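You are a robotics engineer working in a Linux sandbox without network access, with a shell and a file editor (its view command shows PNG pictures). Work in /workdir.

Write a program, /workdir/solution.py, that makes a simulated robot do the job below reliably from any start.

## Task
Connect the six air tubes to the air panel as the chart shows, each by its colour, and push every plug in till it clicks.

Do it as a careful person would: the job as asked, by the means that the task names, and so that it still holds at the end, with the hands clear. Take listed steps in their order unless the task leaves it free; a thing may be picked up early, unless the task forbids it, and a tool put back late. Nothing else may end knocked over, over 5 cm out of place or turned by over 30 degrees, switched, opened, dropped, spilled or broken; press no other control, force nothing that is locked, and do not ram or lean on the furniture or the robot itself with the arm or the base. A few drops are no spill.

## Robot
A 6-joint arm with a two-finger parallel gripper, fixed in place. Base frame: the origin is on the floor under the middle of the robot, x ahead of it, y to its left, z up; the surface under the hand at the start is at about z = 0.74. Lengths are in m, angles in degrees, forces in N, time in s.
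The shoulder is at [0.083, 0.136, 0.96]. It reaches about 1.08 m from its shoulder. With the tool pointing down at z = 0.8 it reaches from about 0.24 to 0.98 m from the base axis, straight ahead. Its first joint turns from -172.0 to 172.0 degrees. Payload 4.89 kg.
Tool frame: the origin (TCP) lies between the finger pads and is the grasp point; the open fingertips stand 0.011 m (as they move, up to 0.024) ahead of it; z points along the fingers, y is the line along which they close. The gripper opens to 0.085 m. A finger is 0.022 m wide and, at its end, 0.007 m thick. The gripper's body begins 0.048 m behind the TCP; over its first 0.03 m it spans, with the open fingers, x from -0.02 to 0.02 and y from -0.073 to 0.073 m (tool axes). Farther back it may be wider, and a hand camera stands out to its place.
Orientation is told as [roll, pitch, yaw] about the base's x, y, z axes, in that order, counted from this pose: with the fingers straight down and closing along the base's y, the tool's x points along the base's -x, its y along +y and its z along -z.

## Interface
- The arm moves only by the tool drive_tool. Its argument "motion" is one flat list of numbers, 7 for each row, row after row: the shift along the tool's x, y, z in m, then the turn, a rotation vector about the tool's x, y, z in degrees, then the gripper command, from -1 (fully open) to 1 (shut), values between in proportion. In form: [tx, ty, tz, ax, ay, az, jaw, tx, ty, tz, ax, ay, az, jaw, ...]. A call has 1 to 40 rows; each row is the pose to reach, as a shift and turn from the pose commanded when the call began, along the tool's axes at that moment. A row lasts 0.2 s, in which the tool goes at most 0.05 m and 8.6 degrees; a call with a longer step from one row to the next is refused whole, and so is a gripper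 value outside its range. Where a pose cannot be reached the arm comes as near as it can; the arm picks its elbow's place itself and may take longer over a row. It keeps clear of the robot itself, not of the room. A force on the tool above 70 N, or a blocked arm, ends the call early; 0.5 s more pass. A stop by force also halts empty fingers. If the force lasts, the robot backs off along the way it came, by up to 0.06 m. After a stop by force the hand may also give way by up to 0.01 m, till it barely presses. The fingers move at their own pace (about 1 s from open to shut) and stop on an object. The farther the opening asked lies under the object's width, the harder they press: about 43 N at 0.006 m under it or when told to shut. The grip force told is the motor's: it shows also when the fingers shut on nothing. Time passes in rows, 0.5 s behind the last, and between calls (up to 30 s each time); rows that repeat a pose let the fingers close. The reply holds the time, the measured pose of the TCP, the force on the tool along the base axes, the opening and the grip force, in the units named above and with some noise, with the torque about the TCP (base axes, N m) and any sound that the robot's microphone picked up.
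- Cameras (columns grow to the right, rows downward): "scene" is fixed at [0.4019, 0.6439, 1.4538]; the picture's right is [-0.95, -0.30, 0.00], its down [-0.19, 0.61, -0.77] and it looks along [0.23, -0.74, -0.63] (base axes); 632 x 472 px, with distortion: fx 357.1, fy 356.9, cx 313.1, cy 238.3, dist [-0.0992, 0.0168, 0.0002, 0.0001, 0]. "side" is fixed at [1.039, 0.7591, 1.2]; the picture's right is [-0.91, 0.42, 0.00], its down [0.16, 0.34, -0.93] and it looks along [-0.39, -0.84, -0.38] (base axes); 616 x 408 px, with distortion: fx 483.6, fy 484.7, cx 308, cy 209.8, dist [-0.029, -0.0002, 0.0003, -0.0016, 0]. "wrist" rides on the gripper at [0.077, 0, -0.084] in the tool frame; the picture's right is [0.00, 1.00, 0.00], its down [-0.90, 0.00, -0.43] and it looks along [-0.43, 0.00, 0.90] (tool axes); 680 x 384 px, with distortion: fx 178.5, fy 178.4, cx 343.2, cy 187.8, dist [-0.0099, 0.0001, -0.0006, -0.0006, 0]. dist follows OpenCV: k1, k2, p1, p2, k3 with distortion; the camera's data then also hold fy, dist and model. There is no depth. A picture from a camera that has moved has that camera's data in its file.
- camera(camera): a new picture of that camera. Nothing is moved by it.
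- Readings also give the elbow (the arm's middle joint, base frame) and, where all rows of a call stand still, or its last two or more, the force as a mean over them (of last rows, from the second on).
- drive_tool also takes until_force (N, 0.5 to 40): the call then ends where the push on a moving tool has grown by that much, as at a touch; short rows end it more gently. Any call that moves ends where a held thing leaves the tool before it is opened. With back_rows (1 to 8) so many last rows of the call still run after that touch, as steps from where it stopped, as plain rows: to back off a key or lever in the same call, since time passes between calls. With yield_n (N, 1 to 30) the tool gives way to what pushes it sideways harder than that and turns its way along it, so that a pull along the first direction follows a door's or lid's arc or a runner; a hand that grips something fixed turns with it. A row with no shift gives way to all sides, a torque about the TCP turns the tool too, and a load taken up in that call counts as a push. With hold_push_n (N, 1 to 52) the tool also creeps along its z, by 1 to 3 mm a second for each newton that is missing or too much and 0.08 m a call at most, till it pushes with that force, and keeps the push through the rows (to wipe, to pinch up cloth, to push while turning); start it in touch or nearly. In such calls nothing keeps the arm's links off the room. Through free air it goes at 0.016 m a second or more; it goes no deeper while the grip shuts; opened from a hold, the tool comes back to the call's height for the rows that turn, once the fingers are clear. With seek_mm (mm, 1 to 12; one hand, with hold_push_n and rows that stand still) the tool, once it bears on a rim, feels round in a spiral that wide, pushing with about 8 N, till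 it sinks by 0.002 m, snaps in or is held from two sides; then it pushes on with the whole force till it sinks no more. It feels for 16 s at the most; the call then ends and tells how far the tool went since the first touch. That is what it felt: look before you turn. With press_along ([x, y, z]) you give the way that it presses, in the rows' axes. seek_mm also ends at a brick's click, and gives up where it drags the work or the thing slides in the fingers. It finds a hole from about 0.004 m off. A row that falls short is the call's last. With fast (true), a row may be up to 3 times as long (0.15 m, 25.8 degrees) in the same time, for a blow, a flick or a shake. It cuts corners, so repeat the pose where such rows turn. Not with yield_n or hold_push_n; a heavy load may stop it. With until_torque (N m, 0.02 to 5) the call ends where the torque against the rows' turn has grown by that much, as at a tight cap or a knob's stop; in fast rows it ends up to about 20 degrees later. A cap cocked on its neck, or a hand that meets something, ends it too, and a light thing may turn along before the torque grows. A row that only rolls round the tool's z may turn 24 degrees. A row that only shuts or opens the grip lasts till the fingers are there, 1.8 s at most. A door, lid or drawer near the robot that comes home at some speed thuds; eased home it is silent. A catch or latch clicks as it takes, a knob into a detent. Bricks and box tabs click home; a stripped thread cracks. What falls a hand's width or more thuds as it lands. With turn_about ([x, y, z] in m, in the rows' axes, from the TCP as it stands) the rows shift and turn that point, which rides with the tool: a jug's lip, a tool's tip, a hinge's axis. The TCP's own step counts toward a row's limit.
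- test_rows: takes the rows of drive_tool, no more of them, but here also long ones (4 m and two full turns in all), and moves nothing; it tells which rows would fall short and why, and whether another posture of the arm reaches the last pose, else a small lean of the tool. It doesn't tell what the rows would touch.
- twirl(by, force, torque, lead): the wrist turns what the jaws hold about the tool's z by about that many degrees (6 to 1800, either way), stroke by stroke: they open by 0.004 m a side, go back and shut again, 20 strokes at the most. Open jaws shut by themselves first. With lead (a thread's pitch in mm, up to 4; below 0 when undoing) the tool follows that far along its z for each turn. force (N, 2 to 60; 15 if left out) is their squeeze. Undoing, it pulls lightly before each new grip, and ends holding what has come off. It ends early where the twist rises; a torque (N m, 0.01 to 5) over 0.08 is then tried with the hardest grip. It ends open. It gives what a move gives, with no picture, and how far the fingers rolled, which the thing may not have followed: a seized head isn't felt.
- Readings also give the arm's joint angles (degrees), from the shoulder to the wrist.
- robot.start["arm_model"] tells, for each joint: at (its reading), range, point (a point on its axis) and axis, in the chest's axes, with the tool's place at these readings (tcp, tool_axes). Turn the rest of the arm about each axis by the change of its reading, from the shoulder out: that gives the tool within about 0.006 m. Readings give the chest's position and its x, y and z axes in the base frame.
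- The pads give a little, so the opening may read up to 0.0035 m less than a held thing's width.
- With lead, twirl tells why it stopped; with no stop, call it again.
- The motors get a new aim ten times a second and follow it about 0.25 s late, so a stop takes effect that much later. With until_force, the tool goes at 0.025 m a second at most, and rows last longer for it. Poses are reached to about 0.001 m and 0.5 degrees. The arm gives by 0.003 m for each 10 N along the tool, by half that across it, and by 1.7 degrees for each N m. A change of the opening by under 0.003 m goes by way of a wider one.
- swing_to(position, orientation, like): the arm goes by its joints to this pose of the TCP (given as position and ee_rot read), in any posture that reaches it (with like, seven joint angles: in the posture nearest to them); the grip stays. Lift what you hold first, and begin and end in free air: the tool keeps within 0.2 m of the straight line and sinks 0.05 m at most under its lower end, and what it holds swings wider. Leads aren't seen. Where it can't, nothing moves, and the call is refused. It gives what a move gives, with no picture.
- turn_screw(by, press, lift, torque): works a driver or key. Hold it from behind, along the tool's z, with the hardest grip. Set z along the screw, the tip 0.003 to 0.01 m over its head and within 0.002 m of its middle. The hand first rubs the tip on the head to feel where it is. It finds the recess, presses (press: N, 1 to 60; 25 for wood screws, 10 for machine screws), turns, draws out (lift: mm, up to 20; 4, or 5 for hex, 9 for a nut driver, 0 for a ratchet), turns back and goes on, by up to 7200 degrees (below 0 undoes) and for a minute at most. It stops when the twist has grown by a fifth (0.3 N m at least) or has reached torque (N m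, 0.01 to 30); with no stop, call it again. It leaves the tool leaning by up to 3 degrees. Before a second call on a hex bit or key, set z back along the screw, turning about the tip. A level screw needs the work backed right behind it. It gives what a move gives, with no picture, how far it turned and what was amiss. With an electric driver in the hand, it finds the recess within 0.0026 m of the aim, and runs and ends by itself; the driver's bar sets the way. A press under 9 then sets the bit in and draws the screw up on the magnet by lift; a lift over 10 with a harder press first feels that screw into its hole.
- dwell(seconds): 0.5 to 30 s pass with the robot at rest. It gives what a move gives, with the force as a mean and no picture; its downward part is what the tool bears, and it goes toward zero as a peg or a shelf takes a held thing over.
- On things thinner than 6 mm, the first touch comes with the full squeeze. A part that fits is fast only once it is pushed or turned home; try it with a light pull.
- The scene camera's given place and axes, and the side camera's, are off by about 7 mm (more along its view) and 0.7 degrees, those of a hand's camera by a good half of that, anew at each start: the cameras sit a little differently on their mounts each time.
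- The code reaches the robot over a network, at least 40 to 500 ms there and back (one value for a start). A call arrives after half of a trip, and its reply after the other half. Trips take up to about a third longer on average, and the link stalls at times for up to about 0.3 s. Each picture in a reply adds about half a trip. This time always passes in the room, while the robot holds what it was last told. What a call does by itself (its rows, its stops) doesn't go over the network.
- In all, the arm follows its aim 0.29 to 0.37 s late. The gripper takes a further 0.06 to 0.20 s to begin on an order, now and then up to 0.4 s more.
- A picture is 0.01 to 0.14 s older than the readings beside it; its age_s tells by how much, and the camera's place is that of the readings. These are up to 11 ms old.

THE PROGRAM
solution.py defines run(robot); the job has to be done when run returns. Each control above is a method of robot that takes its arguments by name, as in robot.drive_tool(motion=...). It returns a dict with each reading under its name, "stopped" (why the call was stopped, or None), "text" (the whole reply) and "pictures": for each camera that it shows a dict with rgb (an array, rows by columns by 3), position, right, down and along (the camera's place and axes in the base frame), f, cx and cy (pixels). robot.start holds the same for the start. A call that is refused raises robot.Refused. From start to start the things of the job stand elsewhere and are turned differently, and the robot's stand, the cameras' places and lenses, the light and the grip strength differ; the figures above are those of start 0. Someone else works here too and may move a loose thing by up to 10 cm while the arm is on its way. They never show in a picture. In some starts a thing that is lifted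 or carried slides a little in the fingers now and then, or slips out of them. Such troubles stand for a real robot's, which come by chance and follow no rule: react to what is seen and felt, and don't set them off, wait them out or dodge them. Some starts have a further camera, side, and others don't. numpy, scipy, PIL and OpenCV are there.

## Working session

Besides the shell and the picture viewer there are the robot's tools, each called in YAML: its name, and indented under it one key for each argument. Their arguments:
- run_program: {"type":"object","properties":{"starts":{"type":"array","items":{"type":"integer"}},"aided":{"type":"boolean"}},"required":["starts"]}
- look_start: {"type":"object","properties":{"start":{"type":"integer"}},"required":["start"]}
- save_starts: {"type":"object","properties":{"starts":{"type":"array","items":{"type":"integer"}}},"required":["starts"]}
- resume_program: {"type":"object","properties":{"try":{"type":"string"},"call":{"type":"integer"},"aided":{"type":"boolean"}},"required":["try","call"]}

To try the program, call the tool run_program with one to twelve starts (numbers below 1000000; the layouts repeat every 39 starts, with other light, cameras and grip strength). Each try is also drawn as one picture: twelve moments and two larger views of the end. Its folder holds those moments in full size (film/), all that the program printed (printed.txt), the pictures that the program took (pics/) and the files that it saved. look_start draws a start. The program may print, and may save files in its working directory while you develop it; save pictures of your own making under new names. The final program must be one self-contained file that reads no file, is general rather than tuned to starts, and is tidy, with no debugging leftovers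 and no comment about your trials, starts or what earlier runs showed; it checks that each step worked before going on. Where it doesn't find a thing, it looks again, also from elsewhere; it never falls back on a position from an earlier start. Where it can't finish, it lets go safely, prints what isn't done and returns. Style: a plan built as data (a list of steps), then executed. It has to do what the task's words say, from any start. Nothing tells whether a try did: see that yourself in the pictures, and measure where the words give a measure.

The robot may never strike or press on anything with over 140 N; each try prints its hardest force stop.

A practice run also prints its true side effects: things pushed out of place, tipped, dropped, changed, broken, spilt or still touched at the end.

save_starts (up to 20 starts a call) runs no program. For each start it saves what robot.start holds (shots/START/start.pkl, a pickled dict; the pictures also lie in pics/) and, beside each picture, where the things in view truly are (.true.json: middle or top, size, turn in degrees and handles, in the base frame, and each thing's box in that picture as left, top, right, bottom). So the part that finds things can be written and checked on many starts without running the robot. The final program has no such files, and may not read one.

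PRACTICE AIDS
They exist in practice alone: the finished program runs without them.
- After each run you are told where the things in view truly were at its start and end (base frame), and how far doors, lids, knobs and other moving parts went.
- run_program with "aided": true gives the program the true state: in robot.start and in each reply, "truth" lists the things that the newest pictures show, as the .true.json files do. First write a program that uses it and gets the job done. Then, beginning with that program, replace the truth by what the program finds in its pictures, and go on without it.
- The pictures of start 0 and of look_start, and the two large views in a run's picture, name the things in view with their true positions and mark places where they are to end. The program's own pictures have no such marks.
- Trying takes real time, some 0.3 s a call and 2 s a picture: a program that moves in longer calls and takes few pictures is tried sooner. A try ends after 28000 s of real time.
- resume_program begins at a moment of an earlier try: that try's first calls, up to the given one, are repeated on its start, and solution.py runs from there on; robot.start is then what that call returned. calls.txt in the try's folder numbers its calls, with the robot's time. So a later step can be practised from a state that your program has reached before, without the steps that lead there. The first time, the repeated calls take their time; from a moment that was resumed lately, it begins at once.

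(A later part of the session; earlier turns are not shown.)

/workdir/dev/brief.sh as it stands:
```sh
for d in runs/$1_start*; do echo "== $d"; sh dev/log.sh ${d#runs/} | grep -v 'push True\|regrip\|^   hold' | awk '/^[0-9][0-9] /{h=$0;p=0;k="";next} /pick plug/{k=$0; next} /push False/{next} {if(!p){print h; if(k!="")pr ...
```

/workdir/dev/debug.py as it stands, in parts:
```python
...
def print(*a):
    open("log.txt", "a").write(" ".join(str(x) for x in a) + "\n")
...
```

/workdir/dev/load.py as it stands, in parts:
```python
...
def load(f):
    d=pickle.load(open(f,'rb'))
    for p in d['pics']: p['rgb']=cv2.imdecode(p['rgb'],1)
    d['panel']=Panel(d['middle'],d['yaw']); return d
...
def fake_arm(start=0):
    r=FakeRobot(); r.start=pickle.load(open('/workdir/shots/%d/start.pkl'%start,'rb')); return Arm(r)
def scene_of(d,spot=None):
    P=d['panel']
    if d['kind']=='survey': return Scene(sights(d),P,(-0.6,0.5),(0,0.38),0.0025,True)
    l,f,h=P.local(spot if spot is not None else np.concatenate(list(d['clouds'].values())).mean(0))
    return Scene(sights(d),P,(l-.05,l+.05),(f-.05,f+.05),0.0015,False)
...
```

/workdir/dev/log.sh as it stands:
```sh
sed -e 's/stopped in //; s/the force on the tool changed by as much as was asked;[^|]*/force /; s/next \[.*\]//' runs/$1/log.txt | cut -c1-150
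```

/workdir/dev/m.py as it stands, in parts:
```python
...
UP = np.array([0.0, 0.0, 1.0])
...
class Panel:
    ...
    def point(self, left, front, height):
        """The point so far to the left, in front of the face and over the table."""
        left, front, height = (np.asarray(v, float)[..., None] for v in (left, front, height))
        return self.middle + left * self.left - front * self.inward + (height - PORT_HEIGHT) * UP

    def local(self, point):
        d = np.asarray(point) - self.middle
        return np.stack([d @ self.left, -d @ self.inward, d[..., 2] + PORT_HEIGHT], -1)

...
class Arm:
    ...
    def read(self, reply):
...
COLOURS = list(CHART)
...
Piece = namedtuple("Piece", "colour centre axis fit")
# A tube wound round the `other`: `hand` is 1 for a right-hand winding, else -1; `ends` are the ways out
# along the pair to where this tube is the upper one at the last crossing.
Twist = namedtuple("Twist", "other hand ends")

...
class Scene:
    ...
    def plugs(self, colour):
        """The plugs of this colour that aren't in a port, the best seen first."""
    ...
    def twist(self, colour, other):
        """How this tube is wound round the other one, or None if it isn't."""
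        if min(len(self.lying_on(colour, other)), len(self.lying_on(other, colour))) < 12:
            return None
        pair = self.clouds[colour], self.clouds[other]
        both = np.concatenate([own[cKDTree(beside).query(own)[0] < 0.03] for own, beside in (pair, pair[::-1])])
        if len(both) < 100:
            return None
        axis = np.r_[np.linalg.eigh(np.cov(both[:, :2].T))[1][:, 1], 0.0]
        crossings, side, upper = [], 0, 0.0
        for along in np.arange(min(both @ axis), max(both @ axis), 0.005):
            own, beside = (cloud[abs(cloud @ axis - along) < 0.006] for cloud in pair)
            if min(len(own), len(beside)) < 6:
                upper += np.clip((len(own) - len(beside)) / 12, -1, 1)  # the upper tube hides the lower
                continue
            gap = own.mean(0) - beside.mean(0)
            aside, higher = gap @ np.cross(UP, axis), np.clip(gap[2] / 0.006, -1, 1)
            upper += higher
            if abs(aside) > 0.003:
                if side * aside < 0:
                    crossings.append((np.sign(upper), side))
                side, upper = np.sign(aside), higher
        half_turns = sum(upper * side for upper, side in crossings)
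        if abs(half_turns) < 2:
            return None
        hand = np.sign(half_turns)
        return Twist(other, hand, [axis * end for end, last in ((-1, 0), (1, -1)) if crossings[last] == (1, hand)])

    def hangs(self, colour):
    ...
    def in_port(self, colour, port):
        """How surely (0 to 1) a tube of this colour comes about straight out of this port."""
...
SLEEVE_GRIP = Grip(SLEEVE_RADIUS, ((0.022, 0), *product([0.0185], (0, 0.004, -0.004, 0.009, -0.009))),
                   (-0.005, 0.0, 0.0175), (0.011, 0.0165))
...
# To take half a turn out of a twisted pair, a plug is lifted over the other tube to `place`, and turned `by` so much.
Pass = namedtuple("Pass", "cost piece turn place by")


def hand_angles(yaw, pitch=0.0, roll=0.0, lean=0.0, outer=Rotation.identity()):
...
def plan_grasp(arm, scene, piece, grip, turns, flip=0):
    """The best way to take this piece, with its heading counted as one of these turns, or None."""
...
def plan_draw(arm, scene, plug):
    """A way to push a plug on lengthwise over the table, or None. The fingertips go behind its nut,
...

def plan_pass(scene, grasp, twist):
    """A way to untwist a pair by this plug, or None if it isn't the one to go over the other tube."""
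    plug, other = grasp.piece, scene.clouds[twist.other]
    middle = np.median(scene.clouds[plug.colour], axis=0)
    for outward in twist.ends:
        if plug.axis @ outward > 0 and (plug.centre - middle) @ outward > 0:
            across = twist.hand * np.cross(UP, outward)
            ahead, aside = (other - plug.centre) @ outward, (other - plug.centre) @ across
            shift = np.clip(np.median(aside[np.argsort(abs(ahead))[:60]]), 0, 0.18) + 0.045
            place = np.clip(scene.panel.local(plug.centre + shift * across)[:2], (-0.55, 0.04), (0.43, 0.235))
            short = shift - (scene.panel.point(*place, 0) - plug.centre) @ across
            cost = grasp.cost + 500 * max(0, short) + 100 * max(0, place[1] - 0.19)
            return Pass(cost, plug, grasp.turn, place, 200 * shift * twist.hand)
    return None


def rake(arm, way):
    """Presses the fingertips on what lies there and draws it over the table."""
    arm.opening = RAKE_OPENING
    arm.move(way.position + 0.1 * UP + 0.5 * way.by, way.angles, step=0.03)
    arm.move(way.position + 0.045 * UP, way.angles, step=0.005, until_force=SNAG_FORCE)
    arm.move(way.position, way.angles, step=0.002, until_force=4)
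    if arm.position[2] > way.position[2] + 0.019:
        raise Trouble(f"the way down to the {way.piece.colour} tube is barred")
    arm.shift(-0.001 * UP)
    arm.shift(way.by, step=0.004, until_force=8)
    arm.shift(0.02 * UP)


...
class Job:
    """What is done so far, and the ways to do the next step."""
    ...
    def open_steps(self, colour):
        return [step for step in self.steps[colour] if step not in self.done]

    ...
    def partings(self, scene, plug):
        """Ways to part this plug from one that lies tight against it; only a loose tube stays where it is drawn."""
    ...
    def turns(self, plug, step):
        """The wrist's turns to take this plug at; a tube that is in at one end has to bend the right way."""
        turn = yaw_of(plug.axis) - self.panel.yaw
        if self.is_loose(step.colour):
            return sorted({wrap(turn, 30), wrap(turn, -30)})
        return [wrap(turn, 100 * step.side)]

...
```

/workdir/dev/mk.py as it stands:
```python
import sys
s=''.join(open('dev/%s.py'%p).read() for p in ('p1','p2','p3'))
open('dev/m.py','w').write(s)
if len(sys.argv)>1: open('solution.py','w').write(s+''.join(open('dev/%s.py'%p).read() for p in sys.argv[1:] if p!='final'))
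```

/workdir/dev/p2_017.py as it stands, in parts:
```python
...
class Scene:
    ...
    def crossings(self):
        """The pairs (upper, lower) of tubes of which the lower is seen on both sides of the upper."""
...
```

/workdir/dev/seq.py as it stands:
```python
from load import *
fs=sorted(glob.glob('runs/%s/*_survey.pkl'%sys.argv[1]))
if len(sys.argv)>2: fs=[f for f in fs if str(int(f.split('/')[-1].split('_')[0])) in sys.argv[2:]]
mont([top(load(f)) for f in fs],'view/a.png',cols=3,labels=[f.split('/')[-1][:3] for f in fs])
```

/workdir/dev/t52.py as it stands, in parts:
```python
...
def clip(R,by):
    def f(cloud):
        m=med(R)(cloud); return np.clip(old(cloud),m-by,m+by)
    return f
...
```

```bash
cd /workdir; python3 dev/mk.py final; cp solution.py dev/final_056.py; sh dev/log.sh 056_start1391 | grep -v "no way is seen" | head -110
```

```text
01 black REGULATOR OUT call 39  
   PASS [280.6 176.3   4.9] to [298.  111.8] by -13 cost -20.0
   pick plug [280.3 176.3   5.6] fit 1.09 turn 112 pitch -0.2 cost 0.0 rp [0. 0.] open 22.0 [-5.   0.  17.5]
     ! call 53 ['set_down'] row 14: force | heard None F [-0.6  0.3 -0.4] [293.6 110.1  37.3]
   set down [298.7 110.8  18.9]
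03 white VALVE A call 76  
   pick plug [94.  75.1  7.1] fit 1.00 turn 96 pitch 0.8 cost 0.0 rp [0. 0.] open 22.0 [-5.   0.  17.5]
   push True [-0.4 12.8  0.5] roll -1 w 14.0
05 white PRESS UP call 119  
   pick plug [129.4 333.6 -28.5] fit 1.07 turn 161 pitch 29.0 cost 0.0 rp [ 0. 29.] open 22.0 [-5.   0.  17.5]
   push False [-0.2 14.7  1.9] roll -0 w 13.5
   regrip
   push True [-0.5 10.2  0.1] roll -1 w 13.6
07 blue PRESS DOWN call 164  
   pick plug [253.5  33.6   6.8] fit 1.01 turn 92 pitch 0.5 cost 2.8 rp [-14.   0.] open 18.5 [-1.   0.  20.7]
   push True [-0.7 12.2  0.6] roll -1 w 13.8
09 blue VALVE B call 209  
   pick plug [-110.   164.4    6.3] fit 1.03 turn -82 pitch -1.2 cost 0.0 rp [0. 0.] open 22.0 [-5.   0.  17.5]
   push True [-0.5 13.   0.4] roll -0 w 14.2
11 red FLAP FOLD call 249  
   pick plug [463.2 144.4   9.4] fit 1.01 turn 107 pitch -2.6 cost 2.3 rp [-18.   -2.6] open 18.5 [-5.   0.  20.1]
   push False [-0.1 15.3  5. ] roll -0 w 13.4
   regrip
   push True [-0.8 11.3  0.9] roll -0 w 13.6
13 red VALVE E call 297  
   pick plug [-107.9  305.7   -7. ] fit 0.94 turn 162 pitch 16.1 cost 0.8 rp [ 0.  16.1] open 18.5 [-1.   0.  17.5]
   push False [-0.4 15.7  2.6] roll -1 w 13.8
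   regrip
   push True [-0.5 12.4  1. ] roll -0 w 14.1
15 green VALVE C call 342  
   PASS [365.4 152.9   6.6] to [374.3  99.4] by -11 cost -6.0
VALVE C: other tubes crowd the green plug
17 yellow VALVE D call 373  
   pick plug [-313.6  220.7    6.2] fit 1.00 turn -95 pitch -1.5 cost 0.0 rp [0. 0.] open 22.0 [-5.   0.  17.5]
   push True [-0.3 13.2  0.6] roll -1 w 14.1
19 yellow EJECTOR AIR call 418  
   pick plug [-415.2  174.     6.7] fit 1.01 turn -79 pitch -1.3 cost 0.0 rp [0. 0.] open 22.0 [-5.   0.  17.5]
   push True [-0.4 13.2  1.6] roll -1 w 13.7
21 black REGULATOR OUT call 458  
   PASS [-40.3  70.3   7.1] to [-49.5 125.5] by -11 cost 0.0
     ! call 469 ['lay_anew', 'rake'] row 16: force | heard None F [ 1.6 -1.3  1.7] [-52.1  81.8  44.1]
REGULATOR OUT: the way down to the black tube is barred
23 green VALVE C call 492  
   PASS [366.2 152.8   6.6] to [375.5  99.2] by -11 cost 4.0
VALVE C: other tubes crowd the green plug
25 green VALVE C call 523  
   PASS [366.1 152.9   7.2] to [375.2  99.6] by -11 cost 14.0
   pick plug [366.  153.7   7.8] fit 1.00 turn 102 pitch -4.3 cost 24.2 rp [-14.   -4.3] open 22.0 [-5.   0.  21.5]
VALVE C: the fingers don't get round the green tube
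27 black REGULATOR OUT call 557  
   PASS [-38.7  67.4   7.1] to [-48.3 123.2] by -11 cost 20.5
     ! call 568 ['lay_anew', 'rake'] row 15: force | heard None F [0.2 0.5 2.6] [-50.3  77.5  44.6]
REGULATOR OUT: the way down to the black tube is barred
29 green VALVE C call 591  
   PASS [366.  153.    7.2] to [375.3  99.6] by -11 cost 24.0
   pick plug [366.4 153.5   7.7] fit 0.99 turn 102 pitch -4.7 cost 22.3 rp [-14.   -4.7] open 22.0 [-5.   0.  21.7]
VALVE C: the fingers don't get round the green tube
31 green VALVE C call 625  
   PASS [366.1 152.7   7. ] to [375.3  99.6] by -11 cost 34.0
   pick plug [365.9 153.5   8. ] fit 1.00 turn 101 pitch -3.6 cost 20.8 rp [-14.   -3.6] open 22.0 [-5.   0.  21.2]
VALVE C: the fingers don't get round the green tube
33 black REGULATOR OUT call 659  
   PASS [-38.5  67.2   6.6] to [-48.4 124.3] by -12 cost 38.0
     ! call 670 ['lay_anew', 'rake'] row 16: force | heard None F [ 0.4 -1.3  1.7] [-52.2  77.6  44.9]
REGULATOR OUT: the way down to the black tube is barred
35 green VALVE C call 693  
   PASS [366.1 152.9   7.1] to [375.2  99.6] by -11 cost 44.0
   pick plug [366.4 153.6   7.6] fit 1.00 turn 100 pitch -1.9 cost 29.7 rp [-14.   0.] open 22.0 [-5.   0.  21.2]
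VALVE C: the fingers don't get round the green tube
37 black REGULATOR OUT call 727  
   PASS [-38.5  67.3   7.7] to [-48.3 124.4] by -12 cost 59.0
     ! call 738 ['lay_anew', 'rake'] row 16: force | heard None F [ 0.7 -0.8  2.3] [-50.3  78.4  44. ]
REGULATOR OUT: the way down to the black tube is barred
39 green VALVE C call 761  
   PASS [366.3 153.1   7.1] to [375.4 100.2] by -11 cost 54.0
   pick plug [366.4 153.7   7.4] fit 1.00 turn 101 pitch -2.3 cost 32.3 rp [-14.   0.] open 22.0 [-5.   0.  21.2]
VALVE C: the fingers don't get round the green tube
41 black REGULATOR OUT call 795  
   pick plug [389.6 139.6   7. ] fit 1.07 turn 92 pitch -0.5 cost 3.5 rp [  0. -12.] open 18.5 [ 4.   0.  18.2]
     ! call 808 ['lift_out', 'carry']  | heard thud, thud, thud F [-0.2 -0.5 -0.2] [288.  127.  500.9]
   push False [-0.6 15.6  0.4] roll 0 w 13.9
   regrip
   push True [-0.4 12.7 -0.3] roll 6 w 13.7
43 black VALVE P call 844  
   pick plug [-81.5 106.6  31.6] fit 1.07 turn -84 pitch -1.8 cost 2.9 rp [ 0.  -1.8] open 18.5 [-5.   0.  17.5]
VALVE P: the fingers, 0 mm apart, don't hold the black tube
45 black VALVE P call 879  
   pick plug [-50.8 122.6  15.1] fit 1.04 turn -73 pitch -1.5 cost 0.6 rp [ 0.  -1.5] open 18.5 [-9.   0.  17.5]
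   push True [-0.6 13.  -3.1] roll -0 w 13.7
47 green VALVE C call 919  
48 green VALVE C call 942  
49 green VALVE C call 965  
50 green VALVE C call 988  
51 green VALVE C call 1011  
52 green VALVE C call 1034  
53 green VALVE C call 1057  
54 green VALVE C call 1080  
55 green VALVE C call 1103  
56 green VALVE C call 1126  
57 green VALVE C call 1149  
58 green VALVE C call 1172  
59 green VALVE C call 1195  
Not done: green to VALVE C, green to FLAP BACK.
```

```bash
cd /workdir; python3 dev/seq.py 056_start1391 1 3 11 15 21 41; cp view/a.png view/b.png; cat dev/t65.py; sh dev/brief.sh 056 | awk '/==/{p=($0!~/1391/)} p' | grep -v "All twelve\|^   pick plug\|! call.*row" | cut -c1-100 | head -120
```

```text
from load import *
ims=[]
for a in sys.argv[1:]:
    r,k=a.split(':'); d=load('runs/%s/%02d_survey.pkl'%(r,int(k))); sc=scene_of(d); P=d['panel']; arm=fake_arm(int(r.split('start')[1])%39); job=Job(arm,P)
    job.done={s for c in COLOURS for s in job.steps[c] if sc.in_port(c,s.port)>0.7}
    im=top(d,0.001); plan=job.plan(sc); print(a,'first',plan[0].colour)
    for c in COLOURS:
        tw=job.twists(sc,c)
        if not tw: continue
        ws=job.ways(sc,job.open_steps(c)[0]); print('  ',c,[(t.other,t.hand,[round(e@P.left) for e in t.ends]) for t in tw],'rank %.1f'%job.rank(sc,c),[(type(w).__name__,round(w.cost),str(np.round(P.local(w.piece.centre)[:2]*1000))) for w in ws[:3]])
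        for w in ws:
            if isinstance(w,Pass): cv2.arrowedLine(im,px(*P.local(w.piece.centre)[:2],0.001),px(*w.place,0.001),(255,0,255),2)
    ims.append(im[:330,30:930])
mont(ims,'view/a.png',cols=2,labels=sys.argv[1:])
== runs/056_start1367
23 yellow EJECTOR AIR call 520  
== runs/056_start1370
01 white VALVE A call 40  
VALVE A: the white tube is caught
   set down [-85.2  74.4   7.3]
11 red FLAP FOLD call 246  
FLAP FOLD: the red plug isn't there to be taken
13 red FLAP FOLD call 277  
FLAP FOLD: the red tube is caught
   set down [176.1  61.3  28.1]
19 red FLAP FOLD call 406  
FLAP FOLD: other tubes crowd the red plug
21 red FLAP FOLD call 437  
   pick TUBE [143.5  56.4   4. ] fit 1.00 turn 96 pitch -1.4 cost 18.6 rp [0. 0.] open 20.0 [ 0.   0
FLAP FOLD: the red tube is caught
   set down [144.2  69.2  45.5]
32 green VALVE C call 680  
== runs/056_start1371
01 red FLAP FOLD call 42  
FLAP FOLD: the fingers don't get round the red tube
11 yellow VALVE D call 242  
   PASS [-194.3   84.     7.3] to [-200.5  144.4] by -12 cost -15.9
VALVE D: other tubes crowd the yellow plug
13 blue PRESS DOWN call 273  
   PASS [ 99.8 130.6   6. ] to [106.1  71.3] by -12 cost -6.0
   set down [106.4  71.3   7. ]
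17 black VALVE P call 355  
VALVE P: the black plug isn't there to be taken
19 black VALVE P call 386  
VALVE P: the fingers, 0 mm apart, don't hold the black tube
21 black VALVE P call 422  
VALVE P: other tubes crowd the black plug
23 black VALVE P call 454  
   pick TUBE [ 76.7 123.6  34.7] fit 1.00 turn -82 pitch 5.4 cost 15.4 rp [0.  5.4] open 20.0 [ 0.  
   set down [143.7 152.9  14.9]
24 black VALVE P call 483  
VALVE P: the black plug isn't there to be taken
26 black VALVE P call 514  
VALVE P: the black plug isn't there to be taken
30 blue VALVE B call 590  
   pick TUBE [195.7 260.6   9.9] fit 1.00 turn -165 pitch 24.6 cost 11.2 rp [  0.  -24.6] open 20.0 
   set down [ 59.6 154.4   5.6]
35 green FLAP BACK call 705  
   pick TUBE [-10.8 242.7  16.4] fit 1.00 turn -189 pitch 17.7 cost 11.6 rp [  0.  -17.7] open 20.0 
   set down [-161.5  146.9   13.5]
42 black VALVE P call 867  
   pick TUBE [259.5 243.6  17. ] fit 1.00 turn -147 pitch 14.6 cost 22.5 rp [  0.  -14.6] open 20.0 
   set down [152.6 152.8  15.6]
43 black VALVE P call 896  
== runs/056_start1378
23 blue VALVE B call 515  
== runs/056_start1380
09 blue PRESS DOWN call 219  
   PASS [-208.1   74.8    6.5] to [-218.5   40. ] by 11 cost -0.9
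   RAKE [-222.2   62.6   23.6] to [-281.2   68.7   23.6] cost 8.0
15 blue PRESS DOWN call 344  
   PASS [-208.3   74.3    6.6] to [-217.9   40. ] by 10 cost 6.6
PRESS DOWN: the fingers don't get round the blue tube
25 green FLAP BACK call 546  
FLAP BACK: other tubes crowd the green plug
27 green FLAP BACK call 577  
   pick TUBE [-34.7 136.3   2.8] fit 1.00 turn -97 pitch 0.3 cost 18.0 rp [0. 0.] open 20.0 [ 0.   0
   set down [-102.1  217.     3.4]
30 green VALVE C call 657  
VALVE C: the fingers, 0 mm apart, don't hold the green tube
32 green VALVE C call 700  
   pick TUBE [-177.1  243.6   16.6] fit 1.00 turn 159 pitch 21.9 cost 11.8 rp [-14.  -21.9] open 20.
   set down [-69.9 136.3  11.7]
33 green VALVE C call 730  
VALVE C: the green tube is caught
   hooks {'green': np.float64(0.2808833837914841)}
   set down [130.4  70.4   8.3]
35 green VALVE C call 768  
   pick TUBE [  2.3 118.8  47.2] fit 1.00 turn 79 pitch 3.1 cost 14.0 rp [0.  3.1] open 20.0 [ 0.  0
   set down [-19.1 127.1  11.2]
36 green VALVE C call 797  
== runs/056_start1390
15 blue VALVE B call 337  
   pick TUBE [-60.1 150.4  17.3] fit 1.00 turn -83 pitch 6.5 cost 12.0 rp [0.  6.5] open 20.0 [ 0.  
   set down [-56.6 117.7  15.2]
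24 green FLAP BACK call 535  
== runs/056_start1402
01 green VALVE C call 39  
   PASS [-184.2  210.3    6. ] to [-189.5  123.7] by 17 cost -20.0
   set down [-188.8  123.     9.1]
03 yellow VALVE D call 76  
   PASS [-193.3  166.2    6. ] to [-189.3   76. ] by 18 cost -20.0
   set down [-191.2   75.7    9.7]
11 black VALVE P call 246  
   RAKE [-53.4  97.6  23.6] to [-113.1   94.1   23.6] cost 9.2
13 black VALVE P call 283  
VALVE P: the fingers don't get round the black tube
27 green FLAP BACK call 588  
   pick TUBE [-35.7 243.1  15.4] fit 1.00 turn -172 pitch 17.4 cost 11.0 rp [  0.  -17.4] open 20.0 
   set down [-161.1  148.5    8.8]
32 red VALVE E call 700  
```

View /workdir/view/b.png

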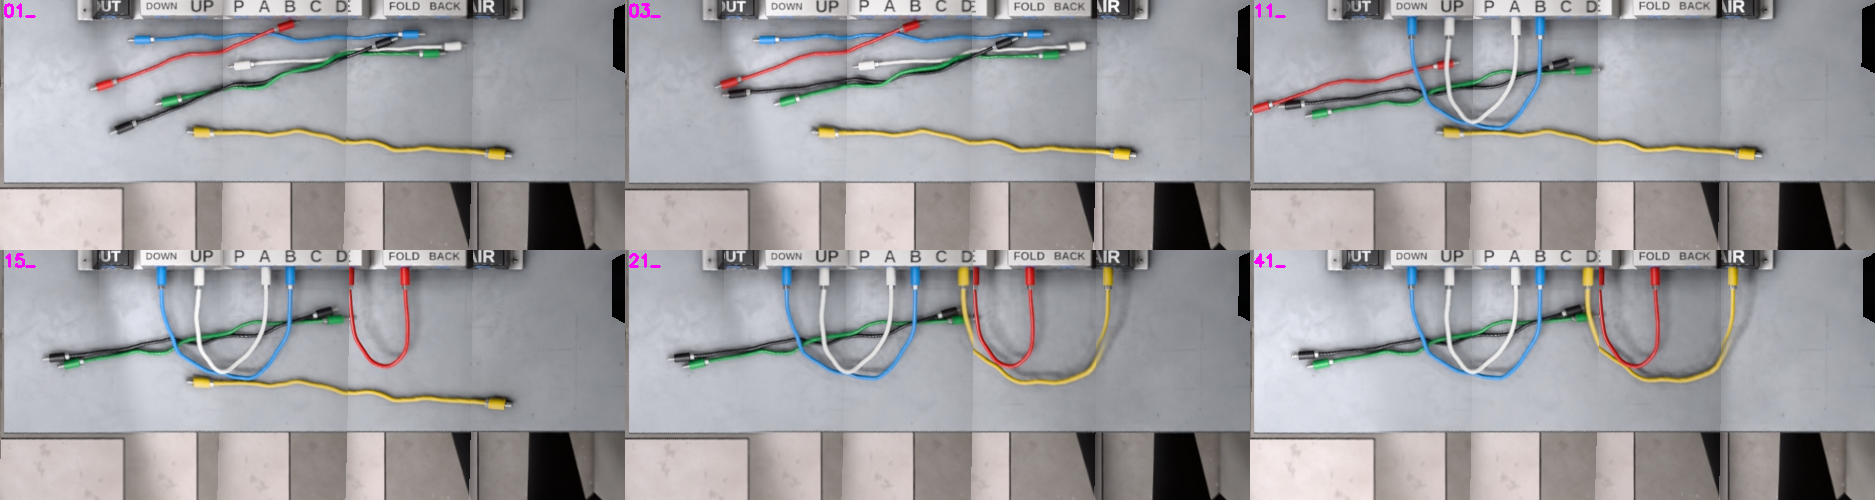

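```bash
cd /workdir; python3 dev/t65.py 056_start1391:3 056_start1391:7 056_start1391:11 056_start1391:15 053_start1235:3 053_start1274:3; cat > dev/t68.py <<'E'
from load import *
r,k,c=sys.argv[1].split(':'); d=load('runs/%s/%02d_survey.pkl'%(r,int(k))); sc=scene_of(d); P=d['panel']; arm=fake_arm(int(r.split('start')[1])%39); job=Job(arm,P)
job.done={s for cc in COLOURS for s in job.steps[cc] if sc.in_port(cc,s.port)>0.7}
for cc in c.split(','):
  for p in sc.plugs(cc):
    g=plan_grasp(arm,sc,p,SLEEVE_GRIP,job.turns(p,job.open_steps(cc)[0])); dr=plan_draw(arm,sc,p)
    print(cc,P.local(p.centre)*1000,'fit %.2f'%p.fit,'grasp',g and round(g.cost,1),'draw',dr and (round(dr.cost,1),dr.by*1000),'partings',[round(w.cost,1) for w in job.partings(sc,p)])
E
python3 dev/t68.py 056_start1391:15:green,black
```

```text
056_start1391:3 first white
   black [('green', np.float64(-1.0), [-1])] rank 31.3 [('Grasp', 54, '[300. 120.]'), ('Grasp', 108, '[-127.   40.]'), ('Grasp', 117, '[-115.   43.]')]
   green [('black', np.float64(-1.0), [1])] rank -9.3 [('Pass', -6, '[220. 133.]'), ('Rake', 59, '[-201.   58.]'), ('Grasp', 62, '[-201.   58.]')]
056_start1391:7 first blue
   black [('green', np.float64(-1.0), [-1])] rank -8.4 [('Pass', -12, '[-18.  74.]'), ('Grasp', 60, '[-18.  74.]'), ('Grasp', 61, '[413. 139.]')]
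   green [('black', np.float64(-1.0), [1])] rank -4.4 [('Pass', -6, '[368. 153.]'), ('Grasp', 85, '[-4. 86.]'), ('Grasp', 111, '[99. 94.]')]
056_start1391:11 first red
   black [('green', np.float64(-1.0), [-1])] rank -9.5 [('Pass', -13, '[-17.  73.]'), ('Grasp', 62, '[-17.  73.]'), ('Grasp', 66, '[413. 139.]')]
   green [('black', np.float64(-1.0), [1])] rank -4.4 [('Pass', -6, '[368. 153.]'), ('Grasp', 101, '[145. 108.]'), ('Grasp', 108, '[134. 106.]')]
056_start1391:15 first black
   black [('green', np.float64(-1.0), [-1])] rank -7.8 [('Pass', -11, '[-40.  71.]'), ('Grasp', 64, '[-40.  71.]'), ('Grasp', 64, '[389. 143.]')]
   green [('black', np.float64(-1.0), [1])] rank -4.4 [('Pass', -6, '[365. 153.]'), ('Grasp', 109, '[103.  97.]'), ('Grasp', 111, '[115. 103.]')]
053_start1235:3 first white
   black [('green', np.float64(-1.0), [-1])] rank 32.7 [('Grasp', 57, '[298. 123.]'), ('Grasp', 113, '[201. 118.]'), ('Grasp', 136, '[129. 103.]')]
   green [('black', np.float64(-1.0), [1])] rank -9.4 [('Pass', -6, '[218. 134.]'), ('Grasp', 87, '[-203.   59.]'), ('Grasp', 111, '[-181.   60.]')]
053_start1274:3 first white
   black [('green', np.float64(-1.0), [-1])] rank 32.0 [('Grasp', 56, '[299. 122.]'), ('Grasp', 106, '[186. 117.]'), ('Grasp', 117, '[204. 119.]')]
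   green [('black', np.float64(-1.0), [1])] rank -7.3 [('Pass', -6, '[219. 134.]'), ('Grasp', 151, '[-203.   59.]'), ('Grasp', 156, '[-135.   61.]')]
green [365.4 152.9   6.6] fit 0.94 grasp 22.3 draw None partings []
green [-56.7  81.8   6.8] fit 0.87 grasp 5.2 draw (np.float64(9.7), array([-39.3, -45.3,   0. ])) partings [np.float64(16.7), np.float64(18.0)]
black [389.  142.8   5.5] fit 0.98 grasp 4.1 draw None partings []
black [-40.   70.7   5.9] fit 0.90 grasp 9.4 draw (np.int64(11), array([-30.3, -51.8,   0. ])) partings [np.float64(16.7), np.float64(18.0)]
black [305.7 137.1   5.5] fit 0.71 grasp 3.6 draw (np.float64(1.0), array([-40.6, -44.1,   0. ])) partings []
```

View /workdir/view/a.png

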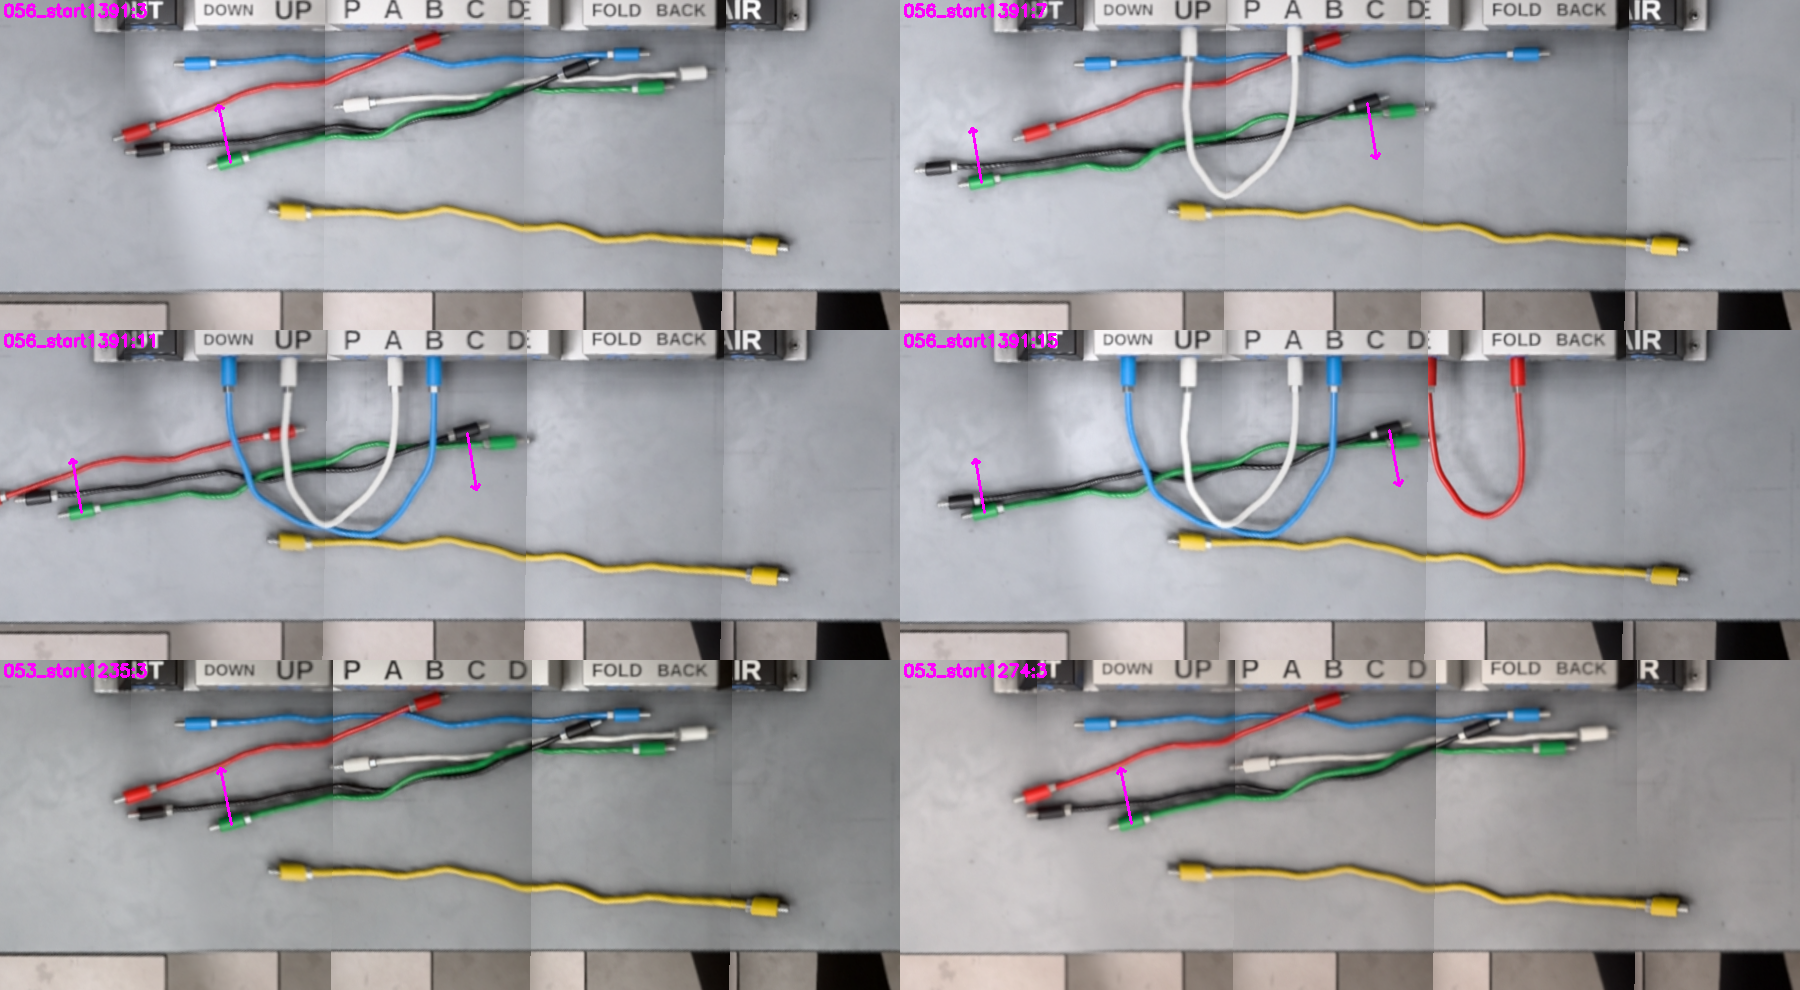

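```bash
cd /workdir; cp dev/m.py dev/m_old.py; python3 - <<'E'
s=open('dev/p2.py').read()
def rep(a,b):
    global s
    assert s.count(a)==1,(s.count(a),a)
    s=s.replace(a,b)
rep('''# A tube wound round the `other`: `hand` is 1 for a right-hand winding, else -1; `ends` are the ways out
# along the pair to where this tube is the upper one at the last crossing.
''','''# A tube wound round the `other`: `hand` is 1 for a right-hand winding, else -1. For each end of the winding,
# `ends` has the way out along the pair, and whether this tube is the upper one at the last crossing there.
''')
rep('''        return Twist(other, hand, [axis * end for end, last in ((-1, 0), (1, -1)) if crossings[last] == (1, hand)])
''','''        ends = zip((-axis, axis), (crossings[0], crossings[-1]))
        return Twist(other, hand, [(outward, upper > 0) for outward, (upper, side) in ends if upper * side == hand])
''')
open('dev/p2.py','w').write(s)
s=open('dev/p3.py').read()
a=s.index('def plan_pass('); b=s.index('def rake(')
s=s[:a]+'''def plan_pass(scene, grasp, twist):
    """A way to untwist a pair by this plug, or None. The upper tube's plug goes over the lower tube.
    The lower tube's only moves off, where it leaves the fingers no room at the upper one's."""
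    panel, plug = scene.panel, grasp.piece
    own, other = scene.clouds[plug.colour], scene.clouds[twist.other]
    for outward, upper in twist.ends:
        crowds = any(mate.axis @ outward > 0 and np.linalg.norm(own - mate.centre, axis=1).min() < 0.022
                     for mate in scene.plugs(twist.other) if mate.fit > 0.78)
        if plug.axis @ outward > 0 and (plug.centre - np.median(own, axis=0)) @ outward > 0 and (upper or crowds):
            across = twist.hand * np.cross(UP, outward)
            ahead, aside = (other - plug.centre) @ outward, (other - plug.centre) @ across
            shift = np.clip(np.median(aside[np.argsort(abs(ahead))[:60]]), 0, 0.18) + PASS_GAP
            needed = shift + PASS_GAP * (not upper)
            place, last = (np.clip(panel.local(plug.centre + by * across)[:2], (-0.55, 0.04), (0.43, 0.235))
                           for by in (shift, needed))
            short = needed - (panel.point(*last, 0) - plug.centre) @ across
            cost = grasp.cost + 6 * (not upper) + 500 * max(0, short) + 100 * max(0, last[1] - 0.19)
            return Pass(cost, plug, grasp.turn, place, 200 * shift * twist.hand)
    return None


'''+s[b:]
rep('''Pass = namedtuple("Pass", "cost piece turn place by")
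''','''Pass = namedtuple("Pass", "cost piece turn place by")
PASS_GAP = 0.045
''')
open('dev/p3.py','w').write(s)
E
sed -i 's/round(e@P.left) for e in t.ends/(round(e@P.left),bool(u)) for e,u in t.ends/' dev/t65.py
python3 dev/mk.py; awk 'length>120' dev/m.py; cat dev/case.sh; cat dev/expT.py; python3 dev/t65.py 056_start1391:1 056_start1391:3 056_start1391:15 056_start1391:21 056_start1380:9 056_start1380:15 056_start1371:11 056_start1402:1 | sed 's/np.float64//g'; grep -n camera runs/056_start1391/calls.txt | awk -F: '$1>315 && $1<345' | head -4
```

```text
grep "^$2 " runs/$1/calls.txt | awk -v r=$1 '{print r,$1,$2}' >> dev/cases.txt


_CASES = [l.split() for l in open("/workdir/dev/cases.txt") if l.strip()]
_OPT = eval(open("/workdir/dev/opt.txt").read())
MOST_TRIES = _OPT.get("tries", 1)
_case = {}
def find_panel(arm, views):
    d = pickle.load(open("/workdir/runs/%s/01_survey.pkl" % _case["run"], "rb"))
    arm.mount = d["mount"]
    return Panel(d["middle"], d["yaw"])
_review = Job.review
def _first_review(job, scene):
    if not hasattr(job, "begun"):
        job.begun = True
        job.done = {s for c in COLOURS for s in job.steps[c] if scene.in_port(c, s.port) > 0.7}
    _review(job, scene)
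Job.review = _first_review
_shots, _film = [], [False]
def snap(arm):
    panel = _ctx["panel"]
    for cam in _OPT.get("cams", ["scene"]):
        try: pics = arm.robot.camera(camera=cam)["pictures"][cam]
        except Exception: continue
        v = View(pics); x, y = v.project(panel.point(0.0, 0.15, 0.12)).astype(int)
        im = cv2.copyMakeBorder(pics["rgb"][..., ::-1].copy(), 300, 300, 300, 300, 0)[y + 300 - 130:y + 300 + 140, x + 300 - 160:x + 300 + 160].copy()
        cv2.putText(im, "%d %s" % (len(_shots), np.round(panel.local(arm.position) * 100).astype(int)), (3, 14), 0, 0.45, (255, 0, 255), 1)
        _shots.append(im)
    ims = _shots + [_shots[0] * 0] * (-len(_shots) % 6)
    cv2.imwrite("lift.png", np.vstack([np.hstack(ims[i:i + 6]) for i in range(0, len(ims), 6)]))
_drive = Arm.drive
def _fdrive(arm, poses, **o):
    names = [f.name for f in traceback.extract_stack()]
    if not (_OPT.get("film") and any(n in names for n in _OPT.get("in", ("lift_out", "lay_out")))):
        return _drive(arm, poses, **o)
    k = _OPT["film"]
    for i in range(0, len(poses), k):
        ok = _drive(arm, poses[i:i + k], **o); stopped = arm.stopped
        snap(arm)
        if not ok: return False
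    return True
Arm.drive = _fdrive
_run2 = run
def run(robot):
    name = min(_CASES, key=lambda c: abs(float(c[2]) - robot.start["time"]))[0]
    _case["run"] = name; print("case", name, _OPT)
    robot.start.setdefault("arm_model", pickle.load(open("/workdir/shots/%d/start.pkl" % (int(name.split("start")[1]) % 39), "rb"))["arm_model"])
    robot.start.setdefault("pictures", {})
    _run2(robot)
056_start1391:1 first black
   black [('green', (-1.0), [(-1, True), (1, True)])] rank -21.0 [('Pass', -20, '[281. 176.]'), ('Grasp', 116, '[-135.   39.]'), ('Grasp', 117, '[281. 176.]')]
   green [('black', (-1.0), [(-1, False), (1, False)])] rank 38.9 [('Grasp', 78, '[-210.   56.]'), ('Grasp', 105, '[-191.   57.]'), ('Grasp', 113, '[208. 134.]')]
056_start1391:3 first white
   black [('green', (-1.0), [(-1, True), (1, False)])] rank -3.7 [('Pass', -4, '[300. 120.]'), ('Grasp', 54, '[300. 120.]'), ('Grasp', 108, '[-127.   40.]')]
   green [('black', (-1.0), [(-1, False), (1, True)])] rank -9.3 [('Pass', -6, '[220. 133.]'), ('Rake', 59, '[-201.   58.]'), ('Grasp', 62, '[-201.   58.]')]
056_start1391:15 first black
   black [('green', (-1.0), [(-1, True), (1, False)])] rank -7.8 [('Pass', -11, '[-40.  71.]'), ('Pass', -10, '[389. 143.]'), ('Grasp', 64, '[-40.  71.]')]
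   green [('black', (-1.0), [(-1, False), (1, True)])] rank -6.1 [('Pass', -9, '[-57.  82.]'), ('Pass', -6, '[365. 153.]'), ('Grasp', 109, '[103.  97.]')]
056_start1391:21 first black
   black [('green', (-1.0), [(-1, True), (1, False)])] rank -7.5 [('Pass', -10, '[-40.  70.]'), ('Pass', -10, '[389. 143.]'), ('Grasp', 65, '[389. 143.]')]
   green [('black', (-1.0), [(-1, False), (1, True)])] rank -4.4 [('Pass', -6, '[365. 153.]'), ('Pass', 3, '[-56.  82.]'), ('Grasp', 116, '[113. 102.]')]
056_start1380:9 first white
   blue [('white', (1.0), [(1, False), (-1, True)])] rank 0.2 [('Pass', -1, '[-208.   75.]'), ('Grasp', 51, '[215.  34.]'), ('Rake', 61, '[-208.   75.]')]
   white [('blue', (1.0), [(1, True), (-1, False)])] rank -5.1 [('Pass', 22, '[-226.   63.]'), ('Grasp', 69, '[-133.   50.]'), ('Grasp', 69, '[16. 24.]')]
056_start1380:15 first white
   blue [('white', (1.0), [(1, False), (-1, True)])] rank -1.0 [('Pass', -3, '[-208.   74.]'), ('Grasp', 51, '[215.  33.]'), ('Grasp', 62, '[-208.   74.]')]
   white [('blue', (1.0), [(1, True), (-1, False)])] rank -4.6 [('Pass', 24, '[-226.   62.]'), ('Grasp', 63, '[17. 24.]'), ('Grasp', 73, '[ 5. 28.]')]
056_start1371:11 first yellow
   blue [('yellow', (-1.0), [(-1, False), (1, True)])] rank -9.3 [('Pass', -14, '[-327.   89.]'), ('Pass', -6, '[100. 131.]'), ('Grasp', 68, '[-327.   89.]')]
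   yellow [('blue', (-1.0), [(-1, True), (1, False)])] rank -9.6 [('Pass', -16, '[-194.   84.]'), ('Pass', -12, '[272. 126.]'), ('Grasp', 61, '[-194.   84.]')]
056_start1402:1 first green
   green [('yellow', (1.0), [(1, True), (-1, True)])] rank -14.8 [('Pass', -20, '[-184.  210.]'), ('Pass', -16, '[239. 145.]'), ('Grasp', 53, '[239. 145.]')]
   yellow [('green', (1.0), [(1, False), (-1, False)])] rank 43.2 [('Grasp', 73, '[-189.  170.]'), ('Grasp', 82, '[281. 185.]'), ('Grasp', 113, '[-155.  175.]')]
324:324 698.6 s camera
326:326 701.0 s camera
328:328 703.6 s camera
330:330 707.6 s camera
```

```bash
cd /workdir; python3 - <<'E'
s=open('dev/p3.py').read()
a='''            cost = grasp.cost + 6 * (not upper) + 500 * max(0, short) + 100 * max(0, last[1] - 0.19)
            return Pass(cost, plug, grasp.turn, place, 200 * shift * twist.hand)
'''
b='''            cost = grasp.cost + 10 * (not upper) + 500 * max(0, short) + 100 * max(0, last[1] - 0.19)
            if upper or short < 0.01:
                return Pass(cost, plug, grasp.turn, place, 200 * shift * twist.hand)
'''
assert a in s
open('dev/p3.py','w').write(s.replace(a,b))
E
sed -n '/^3[12][0-9] /p' runs/056_start1391/calls.txt | tr '\n' ';'; echo; sed -n '/^4[34][0-9] /p' runs/056_start1391/calls.txt | tr '\n' ';'; cat dev/cases.txt | tail -8
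```

```text
310 670.3 s drive_tool;311 673.4 s drive_tool;312 674.8 s drive_tool;313 681.2 s drive_tool;314 682.6 s drive_tool;315 683.8 s drive_tool;316 685.4 s drive_tool;317 687.0 s drive_tool;318 690.9 s drive_tool;319 692.3 s drive_tool;320 693.5 s drive_tool;321 695.1 s drive_tool;322 696.3 s drive_tool;323 698.5 s drive_tool;324 698.6 s camera;325 700.9 s drive_tool;326 701.0 s camera;327 703.5 s drive_tool;328 703.6 s camera;329 707.5 s drive_tool;
430 905.0 s drive_tool;431 915.6 s drive_tool;432 918.5 s drive_tool;433 920.0 s drive_tool;434 924.8 s drive_tool;435 926.1 s drive_tool;436 927.3 s drive_tool;437 928.8 s drive_tool;438 930.0 s drive_tool;439 932.1 s drive_tool;440 932.2 s camera;441 934.5 s drive_tool;442 934.6 s camera;443 938.5 s drive_tool;444 938.6 s camera;445 941.0 s drive_tool;446 941.0 s camera;447 943.6 s drive_tool;448 943.7 s camera;449 946.0 s drive_tool;049_start1207 611 1383.6
049_start1176 394 891.7
```

```bash
cd /workdir; sh dev/case.sh 056_start1391 438; echo "dict(tries=7)" > dev/opt.txt; python3 dev/mk.py debug expT; tail -1 dev/cases.txt
```

```text
056_start1391 438 930.0
```

resume_program:
  try: "056_start1391"
  call: 438

```text
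start 1391: the program ran to its end; ended at 1299 s after 236 calls; force stops 0; side effects: none; picture: runs/057_start1391/film.png
truly, at the start (base frame, m): black air tube middle [0.748, -0.021, 0.749]; black plug middle [0.845, 0.177, 0.747], turned 158.0 degrees; black plug middle [0.649, -0.218, 0.749], turned -20.0 degrees; blue air tube middle [0.778, -0.101, 0.743]; blue plug middle [0.928, 0.056, 0.747], turned -45.0 degrees; blue plug middle [0.627, -0.258, 0.747], turned -48.0 degrees; white air tube middle [0.677, -0.161, 0.744]; white plug middle [0.786, -0.027, 0.747], turned 144.0 degrees; white plug middle [0.565, -0.293, 0.747], turned -44.0 degrees; red air tube middle [0.847, 0.012, 0.747]; red plug middle [0.917, 0.15, 0.747], turned 152.0 degrees; red plug middle [0.779, -0.127, 0.748], turned -51.0 degrees; green air tube middle [0.71, -0.088, 0.748]; green plug middle [0.825, 0.096, 0.747], turned -33.0 degrees; green plug middle [0.581, -0.259, 0.747], turned 137.0 degrees; yellow air tube middle [0.573, -0.061, 0.743]
truly, at the end (base frame, m): black air tube middle [0.804, 0.044, 0.746]; black plug middle [0.939, 0.219, 0.747], turned -46.0 degrees; black plug middle [0.682, -0.14, 0.747], turned -145.0 degrees; blue air tube middle [0.772, 0.015, 0.765]; blue plug middle [0.921, 0.016, 0.776], turned 50.0 degrees; blue plug middle [0.776, -0.129, 0.776], turned -18.0 degrees; white air tube middle [0.781, 0.004, 0.771]; white plug middle [0.801, -0.104, 0.776], turned -136.0 degrees; white plug middle [0.882, -0.023, 0.776], turned -131.0 degrees; red air tube middle [0.61, -0.176, 0.773]; red plug middle [0.644, -0.26, 0.776], turned 48.0 degrees; red plug middle [0.702, -0.203, 0.776], turned 39.0 degrees; green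 air tube middle [0.798, 0.04, 0.746]; green plug middle [0.921, 0.22, 0.747], turned 147.0 degrees; green plug middle [0.668, -0.133, 0.747], turned -39.0 degrees; yellow air tube middle [0.554, -0.191, 0.769]
Not done: black to REGULATOR OUT, black to VALVE P, green to VALVE C, green to FLAP BACK. rounds 7 344 s
```

```bash
cd /workdir; cp dev/final_056.py solution.py; sh dev/log.sh 057_start1391; python3 dev/seq.py 057_start1391
```

```text
case 056_start1391 {'tries': 7}
01 black REGULATOR OUT call 20  
   PASS [-40.   70.2   7.2] to [-49.3 125.3] by -11 cost -11.8
     ! call 31 ['rake', '_fdrive'] row 16: force | heard None F [-0.1 -0.5  3.2] [-52.7  81.1  43.9]
REGULATOR OUT: the way down to the black tube is barred
03 green VALVE C call 54  
   PASS [365.3 152.8   6.4] to [374.2  99.8] by -11 cost -6.0
VALVE C: other tubes crowd the green plug
05 black REGULATOR OUT call 85  
   PASS [389.3 142.8   5.6] to [396.7  98.4] by -9 cost 3.9
   pick plug [388.5 143.6   7.1] fit 1.10 turn 93 pitch 0.2 cost 3.7 rp [  0. -12.] open 18.5 [ 4.   0.  18.2]
     ! call 96 ['pick', '_fdrive'] row 11: force | heard None F [-0.6 -0.1  1.9] [389.5 143.4  33.9]
REGULATOR OUT: the fingers don't get round the black tube
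07 green VALVE C call 119  
   PASS [367.7 154.1   7. ] to [376.4 102.7] by -10 cost 4.0
VALVE C: other tubes crowd the green plug
09 black REGULATOR OUT call 150  
   PASS [-41.6  70.7   7. ] to [-51.3 128.5] by -12 cost 11.0
     ! call 161 ['rake', '_fdrive'] row 16: force | heard None F [-1.  -0.8  2.4] [-50.1  82.4  43.5]
REGULATOR OUT: the way down to the black tube is barred
11 green VALVE C call 184  
   PASS [-53.3  82.5   6.9] to [-60.8 126.9] by -9 cost 7.4
     ! call 195 ['rake', '_fdrive'] row 20: force | heard None F [-0.3 -0.3  0.8] [-36.7  72.6  37.1]
     ! call 197 ['rake', '_fdrive'] row 8: force | heard None F [1.  1.8 3.2] [-59.9  66.   36.7]
   RAKE [-37.2  71.7  23.6] to [-94.5  54.9  23.6] cost 18.0
13 green VALVE C call 221  
   PASS [-58.4  82.9   7. ] to [-65.7 127.3] by -9 cost 15.6
     ! call 232 ['rake', '_fdrive'] row 14: force | heard None F [ 0.4 -1.3  1.8] [-49.6  69.2  48.9]
VALVE C: the way down to the green tube is barred
Not done: black to REGULATOR OUT, black to VALVE P, green to VALVE C, green to FLAP BACK.
```

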